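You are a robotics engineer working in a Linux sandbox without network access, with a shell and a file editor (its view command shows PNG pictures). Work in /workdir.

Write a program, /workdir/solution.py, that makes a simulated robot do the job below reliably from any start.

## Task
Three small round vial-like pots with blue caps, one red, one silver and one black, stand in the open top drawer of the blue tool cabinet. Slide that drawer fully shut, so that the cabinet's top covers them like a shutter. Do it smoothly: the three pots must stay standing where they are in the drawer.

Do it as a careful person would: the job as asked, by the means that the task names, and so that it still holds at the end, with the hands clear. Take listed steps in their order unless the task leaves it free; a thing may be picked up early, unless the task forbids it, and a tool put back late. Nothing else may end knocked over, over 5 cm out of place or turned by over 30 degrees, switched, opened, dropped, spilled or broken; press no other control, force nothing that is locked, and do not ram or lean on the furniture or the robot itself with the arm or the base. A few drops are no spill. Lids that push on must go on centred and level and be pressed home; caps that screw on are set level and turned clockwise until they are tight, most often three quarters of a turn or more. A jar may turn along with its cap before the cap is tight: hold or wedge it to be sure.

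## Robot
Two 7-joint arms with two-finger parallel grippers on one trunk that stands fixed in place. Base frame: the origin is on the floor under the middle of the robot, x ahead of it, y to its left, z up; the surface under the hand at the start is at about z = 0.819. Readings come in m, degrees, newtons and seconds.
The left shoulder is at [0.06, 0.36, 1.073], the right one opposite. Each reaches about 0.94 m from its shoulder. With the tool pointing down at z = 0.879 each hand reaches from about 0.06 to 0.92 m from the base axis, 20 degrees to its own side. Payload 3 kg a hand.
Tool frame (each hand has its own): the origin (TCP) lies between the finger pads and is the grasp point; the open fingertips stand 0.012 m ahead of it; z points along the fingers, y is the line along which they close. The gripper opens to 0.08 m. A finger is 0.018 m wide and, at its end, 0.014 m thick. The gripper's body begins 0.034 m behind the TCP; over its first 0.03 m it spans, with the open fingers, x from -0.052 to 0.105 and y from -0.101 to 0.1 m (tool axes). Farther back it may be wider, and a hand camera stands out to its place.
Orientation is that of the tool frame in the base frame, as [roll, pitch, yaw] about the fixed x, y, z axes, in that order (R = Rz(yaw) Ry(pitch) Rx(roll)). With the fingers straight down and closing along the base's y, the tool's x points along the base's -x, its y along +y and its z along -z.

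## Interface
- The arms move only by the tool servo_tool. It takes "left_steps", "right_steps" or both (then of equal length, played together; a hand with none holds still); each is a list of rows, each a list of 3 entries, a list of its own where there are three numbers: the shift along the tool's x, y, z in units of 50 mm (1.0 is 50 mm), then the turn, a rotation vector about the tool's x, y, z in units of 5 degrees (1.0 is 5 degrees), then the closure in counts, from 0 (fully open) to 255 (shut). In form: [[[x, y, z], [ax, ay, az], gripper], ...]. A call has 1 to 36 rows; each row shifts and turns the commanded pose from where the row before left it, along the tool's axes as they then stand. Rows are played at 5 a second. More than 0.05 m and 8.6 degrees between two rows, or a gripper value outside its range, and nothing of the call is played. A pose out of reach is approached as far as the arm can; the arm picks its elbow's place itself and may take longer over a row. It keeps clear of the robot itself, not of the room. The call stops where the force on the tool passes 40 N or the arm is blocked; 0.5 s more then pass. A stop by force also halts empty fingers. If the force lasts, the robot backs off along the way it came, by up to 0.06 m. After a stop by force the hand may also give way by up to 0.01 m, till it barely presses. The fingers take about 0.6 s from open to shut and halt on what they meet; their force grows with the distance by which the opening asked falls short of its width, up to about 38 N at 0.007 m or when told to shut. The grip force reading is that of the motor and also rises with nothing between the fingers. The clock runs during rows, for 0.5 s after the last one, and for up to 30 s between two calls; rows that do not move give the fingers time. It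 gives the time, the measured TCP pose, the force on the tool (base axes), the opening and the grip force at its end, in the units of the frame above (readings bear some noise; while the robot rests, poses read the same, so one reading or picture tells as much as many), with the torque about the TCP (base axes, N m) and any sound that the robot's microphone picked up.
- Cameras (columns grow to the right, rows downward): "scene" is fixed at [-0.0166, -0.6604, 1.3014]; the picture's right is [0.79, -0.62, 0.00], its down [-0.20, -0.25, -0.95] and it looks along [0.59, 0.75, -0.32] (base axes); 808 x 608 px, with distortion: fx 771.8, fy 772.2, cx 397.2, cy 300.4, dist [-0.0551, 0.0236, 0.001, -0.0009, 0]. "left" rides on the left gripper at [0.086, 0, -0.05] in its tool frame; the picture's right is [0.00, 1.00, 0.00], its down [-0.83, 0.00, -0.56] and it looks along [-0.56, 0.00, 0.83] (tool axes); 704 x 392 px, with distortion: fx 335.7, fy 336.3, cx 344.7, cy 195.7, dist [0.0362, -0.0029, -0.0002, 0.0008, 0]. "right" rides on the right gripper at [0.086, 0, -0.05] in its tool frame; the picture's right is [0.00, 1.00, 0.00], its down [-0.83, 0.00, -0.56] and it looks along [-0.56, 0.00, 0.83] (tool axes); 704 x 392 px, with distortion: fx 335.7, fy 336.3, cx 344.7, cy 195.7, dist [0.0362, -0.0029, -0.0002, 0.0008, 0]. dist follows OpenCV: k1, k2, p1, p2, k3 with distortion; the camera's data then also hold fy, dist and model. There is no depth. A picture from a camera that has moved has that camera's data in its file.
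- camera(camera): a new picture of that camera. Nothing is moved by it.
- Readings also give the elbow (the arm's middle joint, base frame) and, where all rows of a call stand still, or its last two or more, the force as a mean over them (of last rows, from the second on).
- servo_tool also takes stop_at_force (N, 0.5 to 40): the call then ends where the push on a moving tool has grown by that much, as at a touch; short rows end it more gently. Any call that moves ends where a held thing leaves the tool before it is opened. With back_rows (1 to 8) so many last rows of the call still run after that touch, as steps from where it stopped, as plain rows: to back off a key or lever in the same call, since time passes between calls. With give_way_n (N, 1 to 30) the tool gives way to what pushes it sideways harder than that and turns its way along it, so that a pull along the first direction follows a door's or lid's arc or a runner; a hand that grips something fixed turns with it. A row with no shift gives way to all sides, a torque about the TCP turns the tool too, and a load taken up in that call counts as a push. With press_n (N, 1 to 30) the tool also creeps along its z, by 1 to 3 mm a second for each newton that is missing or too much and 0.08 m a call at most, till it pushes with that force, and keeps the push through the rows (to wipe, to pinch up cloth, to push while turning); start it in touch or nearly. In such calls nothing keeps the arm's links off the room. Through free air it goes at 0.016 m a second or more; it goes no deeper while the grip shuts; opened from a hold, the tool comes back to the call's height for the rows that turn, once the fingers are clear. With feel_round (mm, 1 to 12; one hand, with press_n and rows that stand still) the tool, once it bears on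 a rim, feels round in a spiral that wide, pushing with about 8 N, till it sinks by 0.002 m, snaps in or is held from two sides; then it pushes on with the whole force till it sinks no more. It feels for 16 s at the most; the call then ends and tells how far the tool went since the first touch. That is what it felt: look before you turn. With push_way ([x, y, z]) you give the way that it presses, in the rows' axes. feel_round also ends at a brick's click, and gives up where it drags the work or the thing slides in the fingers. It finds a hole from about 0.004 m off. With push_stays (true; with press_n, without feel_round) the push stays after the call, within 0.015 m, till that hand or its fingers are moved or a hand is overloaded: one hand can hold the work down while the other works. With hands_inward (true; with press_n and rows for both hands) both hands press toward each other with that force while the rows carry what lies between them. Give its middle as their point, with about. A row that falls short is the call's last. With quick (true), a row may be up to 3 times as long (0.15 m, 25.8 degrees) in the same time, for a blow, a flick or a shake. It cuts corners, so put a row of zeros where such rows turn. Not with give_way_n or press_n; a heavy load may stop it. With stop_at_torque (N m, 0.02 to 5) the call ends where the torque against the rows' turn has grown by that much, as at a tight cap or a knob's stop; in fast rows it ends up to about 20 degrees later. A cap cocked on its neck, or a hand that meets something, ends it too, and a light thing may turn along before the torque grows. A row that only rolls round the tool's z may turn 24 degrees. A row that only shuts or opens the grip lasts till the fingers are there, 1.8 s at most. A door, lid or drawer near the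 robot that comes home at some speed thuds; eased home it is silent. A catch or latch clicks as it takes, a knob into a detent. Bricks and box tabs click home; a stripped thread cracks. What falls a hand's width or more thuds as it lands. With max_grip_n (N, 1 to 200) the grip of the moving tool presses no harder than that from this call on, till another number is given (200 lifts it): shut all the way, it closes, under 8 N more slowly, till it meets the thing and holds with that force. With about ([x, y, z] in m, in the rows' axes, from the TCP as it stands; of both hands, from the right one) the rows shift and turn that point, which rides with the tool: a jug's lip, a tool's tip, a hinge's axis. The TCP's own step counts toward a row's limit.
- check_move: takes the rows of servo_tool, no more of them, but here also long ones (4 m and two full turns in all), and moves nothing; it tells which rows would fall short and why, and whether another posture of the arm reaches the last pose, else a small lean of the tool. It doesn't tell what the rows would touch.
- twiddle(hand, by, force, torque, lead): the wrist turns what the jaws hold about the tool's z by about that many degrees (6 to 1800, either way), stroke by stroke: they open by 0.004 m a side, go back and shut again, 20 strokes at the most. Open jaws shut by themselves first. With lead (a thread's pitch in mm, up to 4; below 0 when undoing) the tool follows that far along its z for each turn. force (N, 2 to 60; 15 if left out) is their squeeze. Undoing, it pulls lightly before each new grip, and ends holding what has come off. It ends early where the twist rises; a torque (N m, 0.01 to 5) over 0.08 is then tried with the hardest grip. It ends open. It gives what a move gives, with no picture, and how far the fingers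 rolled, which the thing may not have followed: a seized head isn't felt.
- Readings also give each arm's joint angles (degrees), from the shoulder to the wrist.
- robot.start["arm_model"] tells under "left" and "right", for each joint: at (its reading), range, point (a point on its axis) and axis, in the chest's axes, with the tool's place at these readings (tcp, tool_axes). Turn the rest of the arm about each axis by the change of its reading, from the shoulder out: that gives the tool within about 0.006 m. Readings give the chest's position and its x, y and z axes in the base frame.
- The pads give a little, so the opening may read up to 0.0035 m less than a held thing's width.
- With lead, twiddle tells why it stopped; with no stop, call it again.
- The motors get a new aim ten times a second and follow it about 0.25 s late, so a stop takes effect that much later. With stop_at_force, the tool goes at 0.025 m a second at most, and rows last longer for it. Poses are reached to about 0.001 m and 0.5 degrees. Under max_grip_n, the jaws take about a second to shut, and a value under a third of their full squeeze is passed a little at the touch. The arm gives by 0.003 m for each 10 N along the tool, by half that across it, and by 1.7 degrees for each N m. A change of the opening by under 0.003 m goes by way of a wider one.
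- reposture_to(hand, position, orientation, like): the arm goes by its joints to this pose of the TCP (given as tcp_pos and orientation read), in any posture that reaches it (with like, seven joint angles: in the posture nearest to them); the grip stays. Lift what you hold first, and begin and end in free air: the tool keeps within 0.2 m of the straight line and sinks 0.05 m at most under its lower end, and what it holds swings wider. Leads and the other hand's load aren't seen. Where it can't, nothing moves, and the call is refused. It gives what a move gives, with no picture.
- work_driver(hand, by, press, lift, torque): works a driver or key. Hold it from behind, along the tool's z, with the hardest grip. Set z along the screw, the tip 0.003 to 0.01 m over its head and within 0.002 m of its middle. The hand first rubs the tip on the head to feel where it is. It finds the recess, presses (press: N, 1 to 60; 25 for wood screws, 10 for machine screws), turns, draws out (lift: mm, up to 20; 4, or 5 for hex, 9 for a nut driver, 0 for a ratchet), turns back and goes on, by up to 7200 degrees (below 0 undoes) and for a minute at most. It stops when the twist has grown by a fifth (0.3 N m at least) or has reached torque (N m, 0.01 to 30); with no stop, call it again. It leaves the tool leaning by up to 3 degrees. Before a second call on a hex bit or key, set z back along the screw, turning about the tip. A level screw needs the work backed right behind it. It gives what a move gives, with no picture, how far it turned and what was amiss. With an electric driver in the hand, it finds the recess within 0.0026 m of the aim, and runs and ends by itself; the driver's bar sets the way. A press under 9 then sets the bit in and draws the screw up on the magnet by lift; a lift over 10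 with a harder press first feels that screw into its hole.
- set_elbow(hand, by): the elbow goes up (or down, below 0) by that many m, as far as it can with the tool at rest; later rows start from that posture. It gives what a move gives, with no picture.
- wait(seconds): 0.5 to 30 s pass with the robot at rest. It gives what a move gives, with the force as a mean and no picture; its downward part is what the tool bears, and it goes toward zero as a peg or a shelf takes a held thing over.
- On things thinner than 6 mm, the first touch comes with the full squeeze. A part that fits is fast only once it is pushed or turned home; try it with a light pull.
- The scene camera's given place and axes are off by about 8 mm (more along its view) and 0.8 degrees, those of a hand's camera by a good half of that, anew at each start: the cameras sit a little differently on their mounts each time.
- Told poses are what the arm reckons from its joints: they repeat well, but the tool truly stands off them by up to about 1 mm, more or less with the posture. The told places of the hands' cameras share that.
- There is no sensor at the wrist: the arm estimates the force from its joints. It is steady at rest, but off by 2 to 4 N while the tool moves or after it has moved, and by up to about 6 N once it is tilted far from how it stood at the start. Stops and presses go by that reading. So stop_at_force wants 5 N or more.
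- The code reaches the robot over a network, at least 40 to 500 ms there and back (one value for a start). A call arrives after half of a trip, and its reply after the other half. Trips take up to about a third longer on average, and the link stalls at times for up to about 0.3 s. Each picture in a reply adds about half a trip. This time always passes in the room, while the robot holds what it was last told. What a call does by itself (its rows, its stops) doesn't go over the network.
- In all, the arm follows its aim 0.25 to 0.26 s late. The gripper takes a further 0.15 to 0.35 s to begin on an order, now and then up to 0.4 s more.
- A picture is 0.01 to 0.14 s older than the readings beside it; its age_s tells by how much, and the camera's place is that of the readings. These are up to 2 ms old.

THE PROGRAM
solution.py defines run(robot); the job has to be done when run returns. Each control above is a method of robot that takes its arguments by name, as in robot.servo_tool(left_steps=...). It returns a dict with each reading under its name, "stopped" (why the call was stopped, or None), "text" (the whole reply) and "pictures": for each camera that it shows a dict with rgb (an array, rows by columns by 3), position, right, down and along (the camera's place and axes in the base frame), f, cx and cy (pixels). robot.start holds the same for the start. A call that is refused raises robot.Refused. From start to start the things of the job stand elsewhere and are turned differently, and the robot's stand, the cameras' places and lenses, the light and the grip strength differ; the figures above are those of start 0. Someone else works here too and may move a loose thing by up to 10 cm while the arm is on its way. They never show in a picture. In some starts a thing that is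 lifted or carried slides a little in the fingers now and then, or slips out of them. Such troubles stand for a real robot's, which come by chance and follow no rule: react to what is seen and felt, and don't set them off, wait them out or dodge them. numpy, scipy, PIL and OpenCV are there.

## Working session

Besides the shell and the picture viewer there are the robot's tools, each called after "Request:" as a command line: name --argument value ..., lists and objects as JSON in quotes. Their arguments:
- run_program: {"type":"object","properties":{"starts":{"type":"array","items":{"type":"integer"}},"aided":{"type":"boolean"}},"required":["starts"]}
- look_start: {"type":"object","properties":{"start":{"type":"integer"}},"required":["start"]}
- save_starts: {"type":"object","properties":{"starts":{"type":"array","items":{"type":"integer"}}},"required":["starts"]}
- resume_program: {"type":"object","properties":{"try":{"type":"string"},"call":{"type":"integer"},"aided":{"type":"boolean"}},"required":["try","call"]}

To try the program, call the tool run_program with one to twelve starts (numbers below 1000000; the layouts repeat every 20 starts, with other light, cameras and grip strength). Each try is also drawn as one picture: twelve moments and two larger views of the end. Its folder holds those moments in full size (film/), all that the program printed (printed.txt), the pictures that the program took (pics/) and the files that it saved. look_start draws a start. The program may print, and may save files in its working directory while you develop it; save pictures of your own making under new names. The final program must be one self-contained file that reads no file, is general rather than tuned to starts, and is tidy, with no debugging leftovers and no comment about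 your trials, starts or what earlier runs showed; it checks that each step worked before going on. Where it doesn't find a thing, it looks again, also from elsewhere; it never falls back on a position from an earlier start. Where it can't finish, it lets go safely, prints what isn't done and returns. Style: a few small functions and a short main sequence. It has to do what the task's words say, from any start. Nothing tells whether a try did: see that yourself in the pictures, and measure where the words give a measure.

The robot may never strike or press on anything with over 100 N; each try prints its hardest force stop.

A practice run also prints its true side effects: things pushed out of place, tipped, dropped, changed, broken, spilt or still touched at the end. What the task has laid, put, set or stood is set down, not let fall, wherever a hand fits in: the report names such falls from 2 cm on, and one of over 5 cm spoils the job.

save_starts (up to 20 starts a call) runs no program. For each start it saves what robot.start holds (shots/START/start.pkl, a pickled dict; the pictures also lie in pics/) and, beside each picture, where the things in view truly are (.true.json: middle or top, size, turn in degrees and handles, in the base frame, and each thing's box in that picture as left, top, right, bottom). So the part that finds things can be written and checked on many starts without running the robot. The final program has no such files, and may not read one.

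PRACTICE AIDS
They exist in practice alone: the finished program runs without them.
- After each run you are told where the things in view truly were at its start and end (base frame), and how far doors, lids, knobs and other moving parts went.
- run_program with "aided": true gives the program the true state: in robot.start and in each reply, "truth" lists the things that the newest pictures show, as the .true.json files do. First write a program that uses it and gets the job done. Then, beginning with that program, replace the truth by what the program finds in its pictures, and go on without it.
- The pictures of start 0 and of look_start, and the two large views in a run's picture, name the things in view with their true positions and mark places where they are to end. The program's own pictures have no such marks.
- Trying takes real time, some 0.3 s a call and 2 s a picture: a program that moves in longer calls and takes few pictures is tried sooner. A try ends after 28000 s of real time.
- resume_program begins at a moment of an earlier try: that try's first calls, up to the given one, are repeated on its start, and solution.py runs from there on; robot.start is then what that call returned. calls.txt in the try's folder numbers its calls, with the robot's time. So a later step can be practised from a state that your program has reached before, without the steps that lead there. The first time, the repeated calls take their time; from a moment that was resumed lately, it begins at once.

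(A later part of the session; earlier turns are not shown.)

View /workdir/runs/010_start204/film.png

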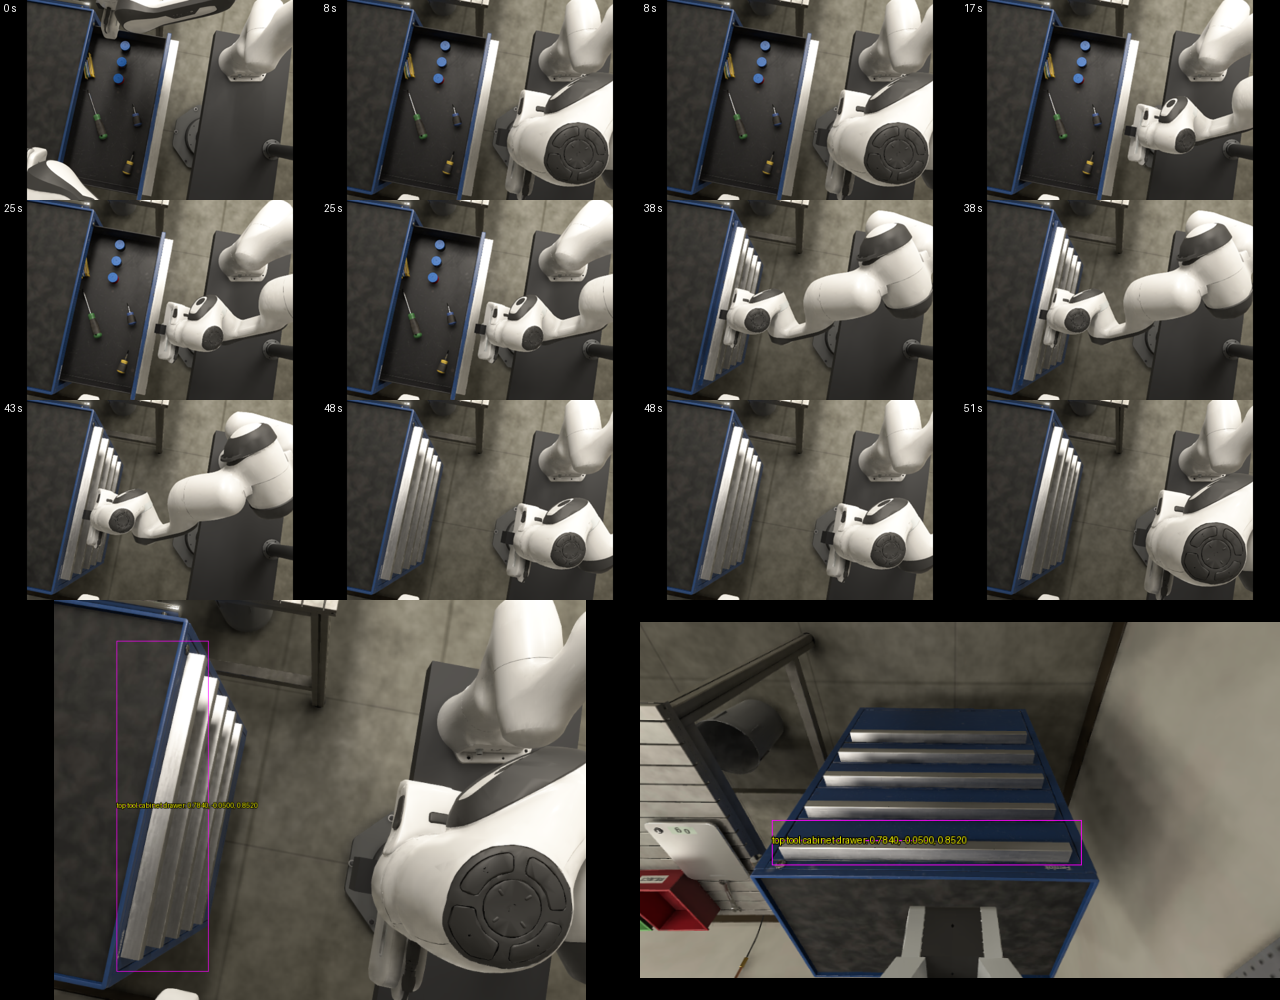

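View /workdir/runs/010_start209/film.png

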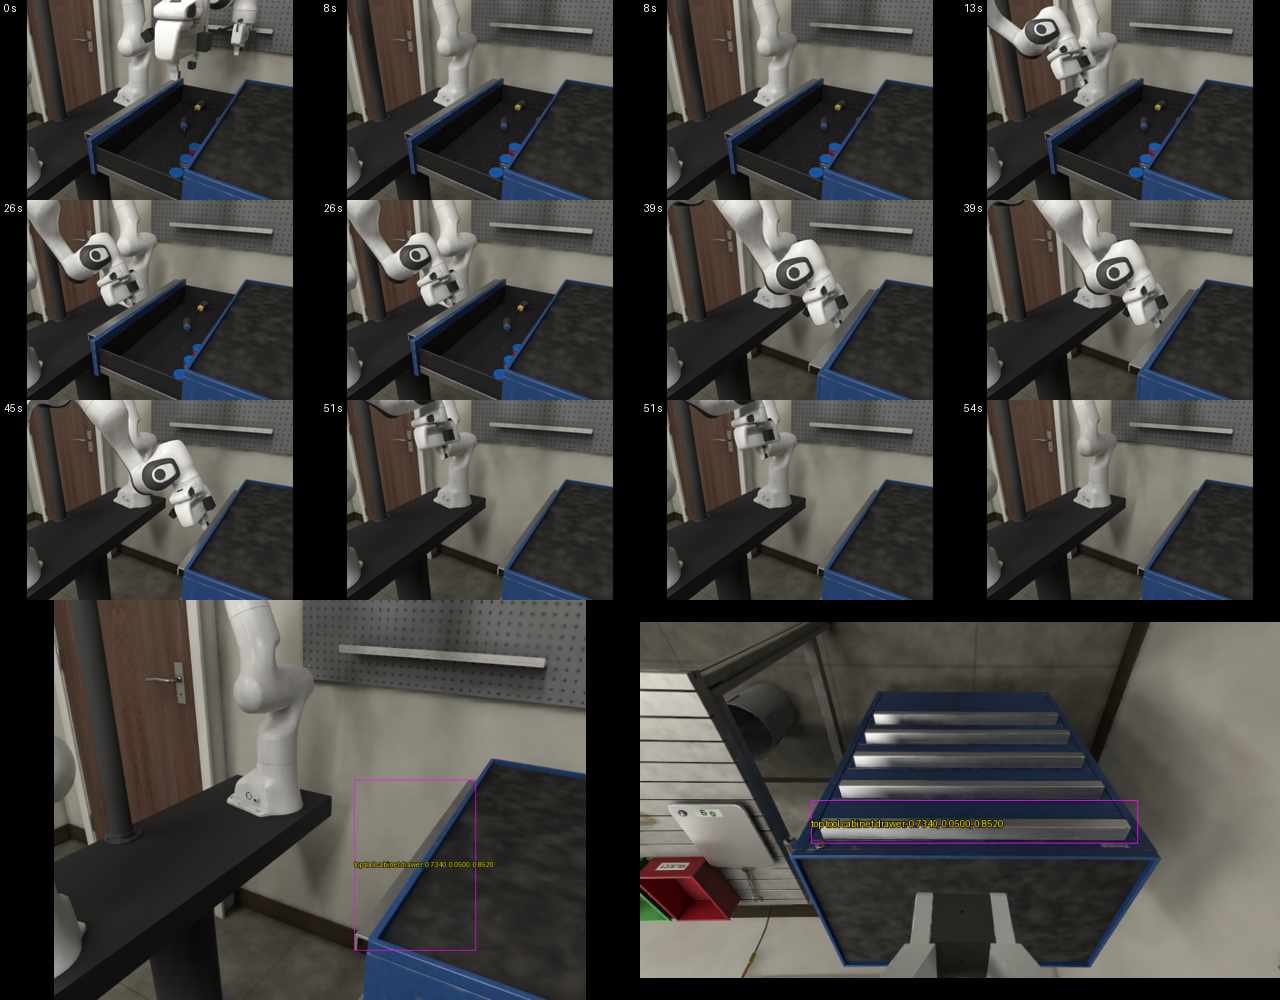

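Request:
run_program --starts '[1004,2305,4710,6915,8138,12348,27183,31411,57721,141429,662607,999993]'

```text
start 1004: the program ran to its end; ended at 56 s after 15 calls; force stops 0; side effects: none; picture: runs/012_start1004/film.png
truly, at the start (base frame, m): top tool cabinet drawer middle [0.484, -0.05, 0.852], slid to 0.3 (shut 0.0, open 0.375); capped workpiece middle [0.541, -0.169, 0.831], turned -90.0 degrees; capped workpiece middle [0.541, -0.239, 0.831], turned -90.0 degrees; capped workpiece middle [0.541, -0.309, 0.831], turned -90.0 degrees; cap middle [0.541, -0.309, 0.847], turned -90.0 degrees; cap middle [0.541, -0.239, 0.847], turned -90.0 degrees; stubby screwdriver middle [0.431, 0.152, 0.835], turned -98.0 degrees; cap middle [0.541, -0.169, 0.847], turned -90.0 degrees; flat screwdriver middle [0.606, -0.012, 0.834], turned -59.0 degrees; stubby screwdriver middle [0.446, -0.038, 0.835], turned -64.0 degrees; hex key set middle [0.678, -0.201, 0.833], turned -68.0 degrees
truly, at the end (base frame, m): top tool cabinet drawer middle [0.784, -0.05, 0.852], slid to -0.0 (shut 0.0, open 0.375); capped workpiece middle [0.841, -0.169, 0.831], turned -90.0 degrees
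truly, parts that move: top tool cabinet drawer slides from 0 (shut) to 375 (open) mm: 300 at the start, -0 to 300 on the way, -0 at the end
Done: the drawer is at its end stop and looks flush with the cabinet.

start 2305: the program ran to its end; ended at 51 s after 15 calls; force stops 0; side effects: none; picture: runs/012_start2305/film.png
truly, at the start (base frame, m): top tool cabinet drawer middle [0.484, -0.05, 0.852], slid to 0.3 (shut 0.0, open 0.375); capped workpiece middle [0.599, -0.14, 0.831], turned -90.0 degrees; capped workpiece middle [0.599, -0.21, 0.831], turned -90.0 degrees; capped workpiece middle [0.599, -0.28, 0.831], turned -90.0 degrees; stubby screwdriver middle [0.489, 0.18, 0.835], turned -98.0 degrees; flat screwdriver middle [0.664, 0.017, 0.834], turned -59.0 degrees; stubby screwdriver middle [0.504, -0.009, 0.835], turned -64.0 degrees; cap middle [0.599, -0.28, 0.847], turned -90.0 degrees; cap middle [0.599, -0.21, 0.847], turned -90.0 degrees; cap middle [0.599, -0.14, 0.847], turned -90.0 degrees; hex key set middle [0.678, -0.201, 0.833], turned -68.0 degrees
truly, at the end (base frame, m): top tool cabinet drawer middle [0.784, -0.05, 0.852], slid to -0.0 (shut 0.0, open 0.375); capped workpiece middle [0.899, -0.14, 0.831], turned -90.0 degrees
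truly, parts that move: top tool cabinet drawer slides from 0 (shut) to 375 (open) mm: 300 at the start, -0 to 300 on the way, -0 at the end
Done: the drawer is at its end stop and looks flush with the cabinet.

start 4710: the program ran to its end; ended at 53 s after 15 calls; force stops 0; side effects: none; picture: runs/012_start4710/film.png
truly, at the start (base frame, m): top tool cabinet drawer middle [0.584, -0.05, 0.852], slid to 0.3 (shut 0.0, open 0.375); capped workpiece middle [0.674, -0.14, 0.831], turned -90.0 degrees; capped workpiece middle [0.674, -0.21, 0.831], turned -90.0 degrees; capped workpiece middle [0.674, -0.28, 0.831], turned -90.0 degrees; cap middle [0.674, -0.28, 0.847], turned -90.0 degrees; cap middle [0.674, -0.21, 0.847], turned -90.0 degrees; stubby screwdriver middle [0.564, 0.18, 0.835], turned -98.0 degrees; cap middle [0.674, -0.14, 0.847], turned -90.0 degrees; hex key set middle [0.778, -0.201, 0.833], turned -68.0 degrees; stubby screwdriver middle [0.579, -0.009, 0.835], turned -64.0 degrees; flat screwdriver middle [0.739, 0.017, 0.834], turned -59.0 degrees
truly, at the end (base frame, m): top tool cabinet drawer middle [0.884, -0.05, 0.852], slid to -0.0 (shut 0.0, open 0.375); capped workpiece middle [0.974, -0.14, 0.831], turned -90.0 degrees; capped workpiece middle [0.974, -0.21, 0.831], turned -90.0 degrees
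truly, parts that move: top tool cabinet drawer slides from 0 (shut) to 375 (open) mm: 300 at the start, -0 to 300 on the way, -0 at the end
Done: the drawer is at its end stop and looks flush with the cabinet.

start 6915: the program ran to its end; ended at 53 s after 15 calls; force stops 0; side effects: none; picture: runs/012_start6915/film.png
truly, at the start (base frame, m): top tool cabinet drawer middle [0.584, -0.05, 0.852], slid to 0.3 (shut 0.0, open 0.375); capped workpiece middle [0.607, -0.14, 0.831], turned -90.0 degrees; capped workpiece middle [0.607, -0.21, 0.831], turned -90.0 degrees; capped workpiece middle [0.607, -0.28, 0.831], turned -90.0 degrees; cap middle [0.607, -0.28, 0.847], turned -90.0 degrees; cap middle [0.607, -0.21, 0.847], turned -90.0 degrees; flat screwdriver middle [0.672, 0.017, 0.834], turned -59.0 degrees; cap middle [0.607, -0.14, 0.847], turned -90.0 degrees; stubby screwdriver middle [0.513, -0.01, 0.835], turned -66.0 degrees; hex key set middle [0.778, -0.201, 0.833], turned -68.0 degrees
truly, at the end (base frame, m): top tool cabinet drawer middle [0.884, -0.05, 0.852], slid to -0.0 (shut 0.0, open 0.375); capped workpiece middle [0.907, -0.14, 0.831], turned -90.0 degrees
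truly, parts that move: top tool cabinet drawer slides from 0 (shut) to 375 (open) mm: 300 at the start, -0 to 300 on the way, -0 at the end
Done: the drawer is at its end stop and looks flush with the cabinet.

start 8138: the program ran to its end; ended at 56 s after 15 calls; force stops 0; side effects: none; picture: runs/012_start8138/film.png
truly, at the start (base frame, m): top tool cabinet drawer middle [0.484, -0.05, 0.852], slid to 0.3 (shut 0.0, open 0.375); capped workpiece middle [0.509, -0.14, 0.831], turned -90.0 degrees; capped workpiece middle [0.509, -0.21, 0.831], turned -90.0 degrees; capped workpiece middle [0.509, -0.28, 0.831], turned -90.0 degrees; cap middle [0.509, -0.28, 0.847], turned -90.0 degrees; cap middle [0.509, -0.21, 0.847], turned -90.0 degrees; hex key set middle [0.678, -0.201, 0.833], turned -68.0 degrees; flat screwdriver middle [0.574, 0.017, 0.834], turned -59.0 degrees; cap middle [0.509, -0.14, 0.847], turned -90.0 degrees; stubby screwdriver middle [0.414, -0.009, 0.835], turned -64.0 degrees
truly, at the end (base frame, m): top tool cabinet drawer middle [0.784, -0.05, 0.852], slid to -0.0 (shut 0.0, open 0.375); capped workpiece middle [0.809, -0.14, 0.831], turned -90.0 degrees
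truly, parts that move: top tool cabinet drawer slides from 0 (shut) to 375 (open) mm: 300 at the start, -0 to 300 on the way, -0 at the end
Done: the drawer is at its end stop and looks flush with the cabinet.

start 12348: the program ran to its end; ended at 55 s after 15 calls; force stops 0; side effects: none; picture: runs/012_start12348/film.png
truly, at the start (base frame, m): top tool cabinet drawer middle [0.434, 0.05, 0.852], slid to 0.3 (shut 0.0, open 0.375); capped workpiece middle [0.56, -0.04, 0.831], turned -90.0 degrees; capped workpiece middle [0.56, -0.11, 0.831], turned -90.0 degrees; capped workpiece middle [0.56, -0.18, 0.831], turned -90.0 degrees; cap middle [0.56, -0.11, 0.847], turned -90.0 degrees; hex key set middle [0.628, -0.101, 0.833], turned -68.0 degrees; cap middle [0.56, -0.18, 0.847], turned -90.0 degrees; cap middle [0.56, -0.04, 0.847], turned -90.0 degrees; stubby screwdriver middle [0.45, 0.28, 0.835], turned -98.0 degrees; flat screwdriver middle [0.625, 0.117, 0.834], turned -59.0 degrees; stubby screwdriver middle [0.465, 0.091, 0.835], turned -64.0 degrees; second tool cabinet drawer middle [0.734, 0.05, 0.726], slid to 0.0 (shut 0.0, open 0.375)
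truly, at the end (base frame, m): top tool cabinet drawer middle [0.734, 0.05, 0.852], slid to -0.0 (shut 0.0, open 0.375); capped workpiece middle [0.86, -0.04, 0.831], turned -90.0 degrees
truly, parts that move: top tool cabinet drawer slides from 0 (shut) to 375 (open) mm: 300 at the start, -0 to 300 on the way, -0 at the end; second tool cabinet drawer slides from 0 (shut) to 375 (open) mm: 0 at the start, 0 to 0 on the way, 0 at the end; third tool cabinet drawer slides from 0 (shut) to 375 (open) mm: 0 at the start, 0 to 0 on the way, 0 at the end
Done: the drawer is at its end stop and looks flush with the cabinet.

start 27183: the program ran to its end; ended at 55 s after 15 calls; force stops 0; side effects: none; picture: runs/012_start27183/film.png
truly, at the start (base frame, m): top tool cabinet drawer middle [0.534, 0.1, 0.852], slid to 0.3 (shut 0.0, open 0.375); capped workpiece middle [0.64, 0.01, 0.831], turned -90.0 degrees; capped workpiece middle [0.64, -0.06, 0.831], turned -90.0 degrees; capped workpiece middle [0.64, -0.13, 0.831], turned -90.0 degrees; cap middle [0.64, -0.13, 0.847], turned -90.0 degrees; cap middle [0.64, -0.06, 0.847], turned -90.0 degrees; hex key set middle [0.728, -0.051, 0.833], turned -68.0 degrees; cap middle [0.64, 0.01, 0.847], turned -90.0 degrees; stubby screwdriver middle [0.53, 0.33, 0.835], turned -98.0 degrees; stubby screwdriver middle [0.545, 0.141, 0.835], turned -64.0 degrees; flat screwdriver middle [0.705, 0.167, 0.834], turned -59.0 degrees
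truly, at the end (base frame, m): top tool cabinet drawer middle [0.834, 0.1, 0.852], slid to -0.0 (shut 0.0, open 0.375); capped workpiece middle [0.94, 0.01, 0.831], turned -90.0 degrees; capped workpiece middle [0.94, -0.06, 0.831], turned -90.0 degrees; capped workpiece middle [0.94, -0.13, 0.831], turned -90.0 degrees
truly, parts that move: top tool cabinet drawer slides from 0 (shut) to 375 (open) mm: 300 at the start, -0 to 300 on the way, -0 at the end
Done: the drawer is at its end stop and looks flush with the cabinet.

start 31411: the program ran to its end; ended at 50 s after 15 calls; force stops 0; side effects: none; picture: runs/012_start31411/film.png
truly, at the start (base frame, m): top tool cabinet drawer middle [0.434, 0.05, 0.852], slid to 0.3 (shut 0.0, open 0.375); capped workpiece middle [0.491, -0.075, 0.831], turned -90.0 degrees; capped workpiece middle [0.491, -0.145, 0.831], turned -90.0 degrees; capped workpiece middle [0.491, -0.215, 0.831], turned -90.0 degrees; cap middle [0.491, -0.145, 0.847], turned -90.0 degrees; cap middle [0.491, -0.075, 0.847], turned -90.0 degrees; stubby screwdriver middle [0.381, 0.245, 0.835], turned -98.0 degrees; cap middle [0.491, -0.215, 0.847], turned -90.0 degrees; hex key set middle [0.628, -0.101, 0.833], turned -68.0 degrees; flat screwdriver middle [0.556, 0.082, 0.834], turned -59.0 degrees; stubby screwdriver middle [0.396, 0.056, 0.835], turned -64.0 degrees
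truly, at the end (base frame, m): top tool cabinet drawer middle [0.734, 0.05, 0.852], slid to -0.0 (shut 0.0, open 0.375); capped workpiece middle [0.791, -0.075, 0.831], turned -90.0 degrees
truly, parts that move: top tool cabinet drawer slides from 0 (shut) to 375 (open) mm: 300 at the start, -0 to 300 on the way, -0 at the end
Done: the drawer is at its end stop and looks flush with the cabinet.

start 57721: the program ran to its end; ended at 55 s after 15 calls; force stops 0; side effects: none; picture: runs/012_start57721/film.png
truly, at the start (base frame, m): top tool cabinet drawer middle [0.534, 0.0, 0.852], slid to 0.3 (shut 0.0, open 0.375); capped workpiece middle [0.591, -0.129, 0.831], turned -90.0 degrees; capped workpiece middle [0.591, -0.199, 0.831], turned -90.0 degrees; capped workpiece middle [0.591, -0.269, 0.831], turned -90.0 degrees; cap middle [0.591, -0.269, 0.847], turned -90.0 degrees; cap middle [0.591, -0.199, 0.847], turned -90.0 degrees; cap middle [0.591, -0.129, 0.847], turned -90.0 degrees; stubby screwdriver middle [0.481, 0.191, 0.835], turned -98.0 degrees; hex key set middle [0.728, -0.151, 0.833], turned -68.0 degrees; stubby screwdriver middle [0.496, 0.001, 0.835], turned -64.0 degrees; flat screwdriver middle [0.656, 0.028, 0.834], turned -59.0 degrees
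truly, at the end (base frame, m): top tool cabinet drawer middle [0.834, 0.0, 0.852], slid to -0.0 (shut 0.0, open 0.375); capped workpiece middle [0.891, -0.129, 0.831], turned -90.0 degrees; capped workpiece middle [0.891, -0.199, 0.831], turned -90.0 degrees; capped workpiece middle [0.891, -0.269, 0.831], turned -90.0 degrees
truly, parts that move: top tool cabinet drawer slides from 0 (shut) to 375 (open) mm: 300 at the start, -0 to 300 on the way, -0 at the end
Done: the drawer is at its end stop and looks flush with the cabinet.

start 141429: the program ran to its end; ended at 52 s after 15 calls; force stops 0; side effects: none; picture: runs/012_start141429/film.png
truly, at the start (base frame, m): top tool cabinet drawer middle [0.434, 0.05, 0.852], slid to 0.3 (shut 0.0, open 0.375); capped workpiece middle [0.548, -0.04, 0.831], turned -90.0 degrees; capped workpiece middle [0.548, -0.11, 0.831], turned -90.0 degrees; capped workpiece middle [0.548, -0.18, 0.831], turned -90.0 degrees; cap middle [0.548, -0.18, 0.847], turned -90.0 degrees; cap middle [0.548, -0.11, 0.847], turned -90.0 degrees; hex key set middle [0.628, -0.101, 0.833], turned -68.0 degrees; cap middle [0.548, -0.04, 0.847], turned -90.0 degrees; stubby screwdriver middle [0.438, 0.28, 0.835], turned -98.0 degrees; flat screwdriver middle [0.613, 0.117, 0.834], turned -59.0 degrees
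truly, at the end (base frame, m): top tool cabinet drawer middle [0.734, 0.05, 0.852], slid to -0.0 (shut 0.0, open 0.375); capped workpiece middle [0.848, -0.04, 0.831], turned -90.0 degrees
truly, parts that move: top tool cabinet drawer slides from 0 (shut) to 375 (open) mm: 300 at the start, -0 to 300 on the way, -0 at the end; second tool cabinet drawer slides from 0 (shut) to 375 (open) mm: 0 at the start, 0 to 0 on the way, 0 at the end; third tool cabinet drawer slides from 0 (shut) to 375 (open) mm: 0 at the start, 0 to 0 on the way, 0 at the end
Done: the drawer is at its end stop and looks flush with the cabinet.

start 662607: the program ran to its end; ended at 52 s after 15 calls; force stops 0; side effects: none; picture: runs/012_start662607/film.png
truly, at the start (base frame, m): top tool cabinet drawer middle [0.484, 0.05, 0.852], slid to 0.3 (shut 0.0, open 0.375); capped workpiece middle [0.541, -0.086, 0.831], turned -90.0 degrees; capped workpiece middle [0.541, -0.156, 0.831], turned -90.0 degrees; capped workpiece middle [0.541, -0.226, 0.831], turned -90.0 degrees; stubby screwdriver middle [0.431, 0.234, 0.835], turned -98.0 degrees; cap middle [0.541, -0.156, 0.847], turned -90.0 degrees; cap middle [0.541, -0.226, 0.847], turned -90.0 degrees; cap middle [0.541, -0.086, 0.847], turned -90.0 degrees; stubby screwdriver middle [0.446, 0.045, 0.835], turned -64.0 degrees; flat screwdriver middle [0.606, 0.071, 0.834], turned -59.0 degrees; hex key set middle [0.678, -0.101, 0.833], turned -68.0 degrees
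truly, at the end (base frame, m): top tool cabinet drawer middle [0.784, 0.05, 0.852], slid to -0.0 (shut 0.0, open 0.375); capped workpiece middle [0.841, -0.086, 0.831], turned -90.0 degrees
truly, parts that move: top tool cabinet drawer slides from 0 (shut) to 375 (open) mm: 300 at the start, -0 to 300 on the way, -0 at the end
Done: the drawer is at its end stop and looks flush with the cabinet.

start 999993: the program ran to its end; ended at 59 s after 15 calls; force stops 0; side effects: none; picture: runs/012_start999993/film.png
truly, at the start (base frame, m): top tool cabinet drawer middle [0.534, 0.1, 0.852], slid to 0.3 (shut 0.0, open 0.375); capped workpiece middle [0.591, -0.024, 0.831], turned -90.0 degrees; capped workpiece middle [0.591, -0.094, 0.831], turned -90.0 degrees; capped workpiece middle [0.591, -0.164, 0.831], turned -90.0 degrees; cap middle [0.591, -0.164, 0.847], turned -90.0 degrees; cap middle [0.591, -0.094, 0.847], turned -90.0 degrees; cap middle [0.591, -0.024, 0.847], turned -90.0 degrees; hex key set middle [0.728, -0.051, 0.833], turned -68.0 degrees; stubby screwdriver middle [0.481, 0.297, 0.835], turned -98.0 degrees; stubby screwdriver middle [0.496, 0.107, 0.835], turned -64.0 degrees; flat screwdriver middle [0.656, 0.134, 0.834], turned -59.0 degrees
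truly, at the end (base frame, m): top tool cabinet drawer middle [0.834, 0.1, 0.852], slid to -0.0 (shut 0.0, open 0.375); capped workpiece middle [0.891, -0.024, 0.831], turned -90.0 degrees; capped workpiece middle [0.891, -0.094, 0.831], turned -90.0 degrees; capped workpiece middle [0.891, -0.164, 0.831], turned -90.0 degrees
truly, parts that move: top tool cabinet drawer slides from 0 (shut) to 375 (open) mm: 300 at the start, -0 to 300 on the way, -0 at the end
Done: the drawer is at its end stop and looks flush with the cabinet.
```

```bash
cd /workdir && cmp v3.py solution.py && echo "solution.py is the clean version" && cat runs/01[012]_*/printed.txt | sort | uniq -c
```

```text
solution.py is the clean version
     32 Done: the drawer is at its end stop and looks flush with the cabinet.
```

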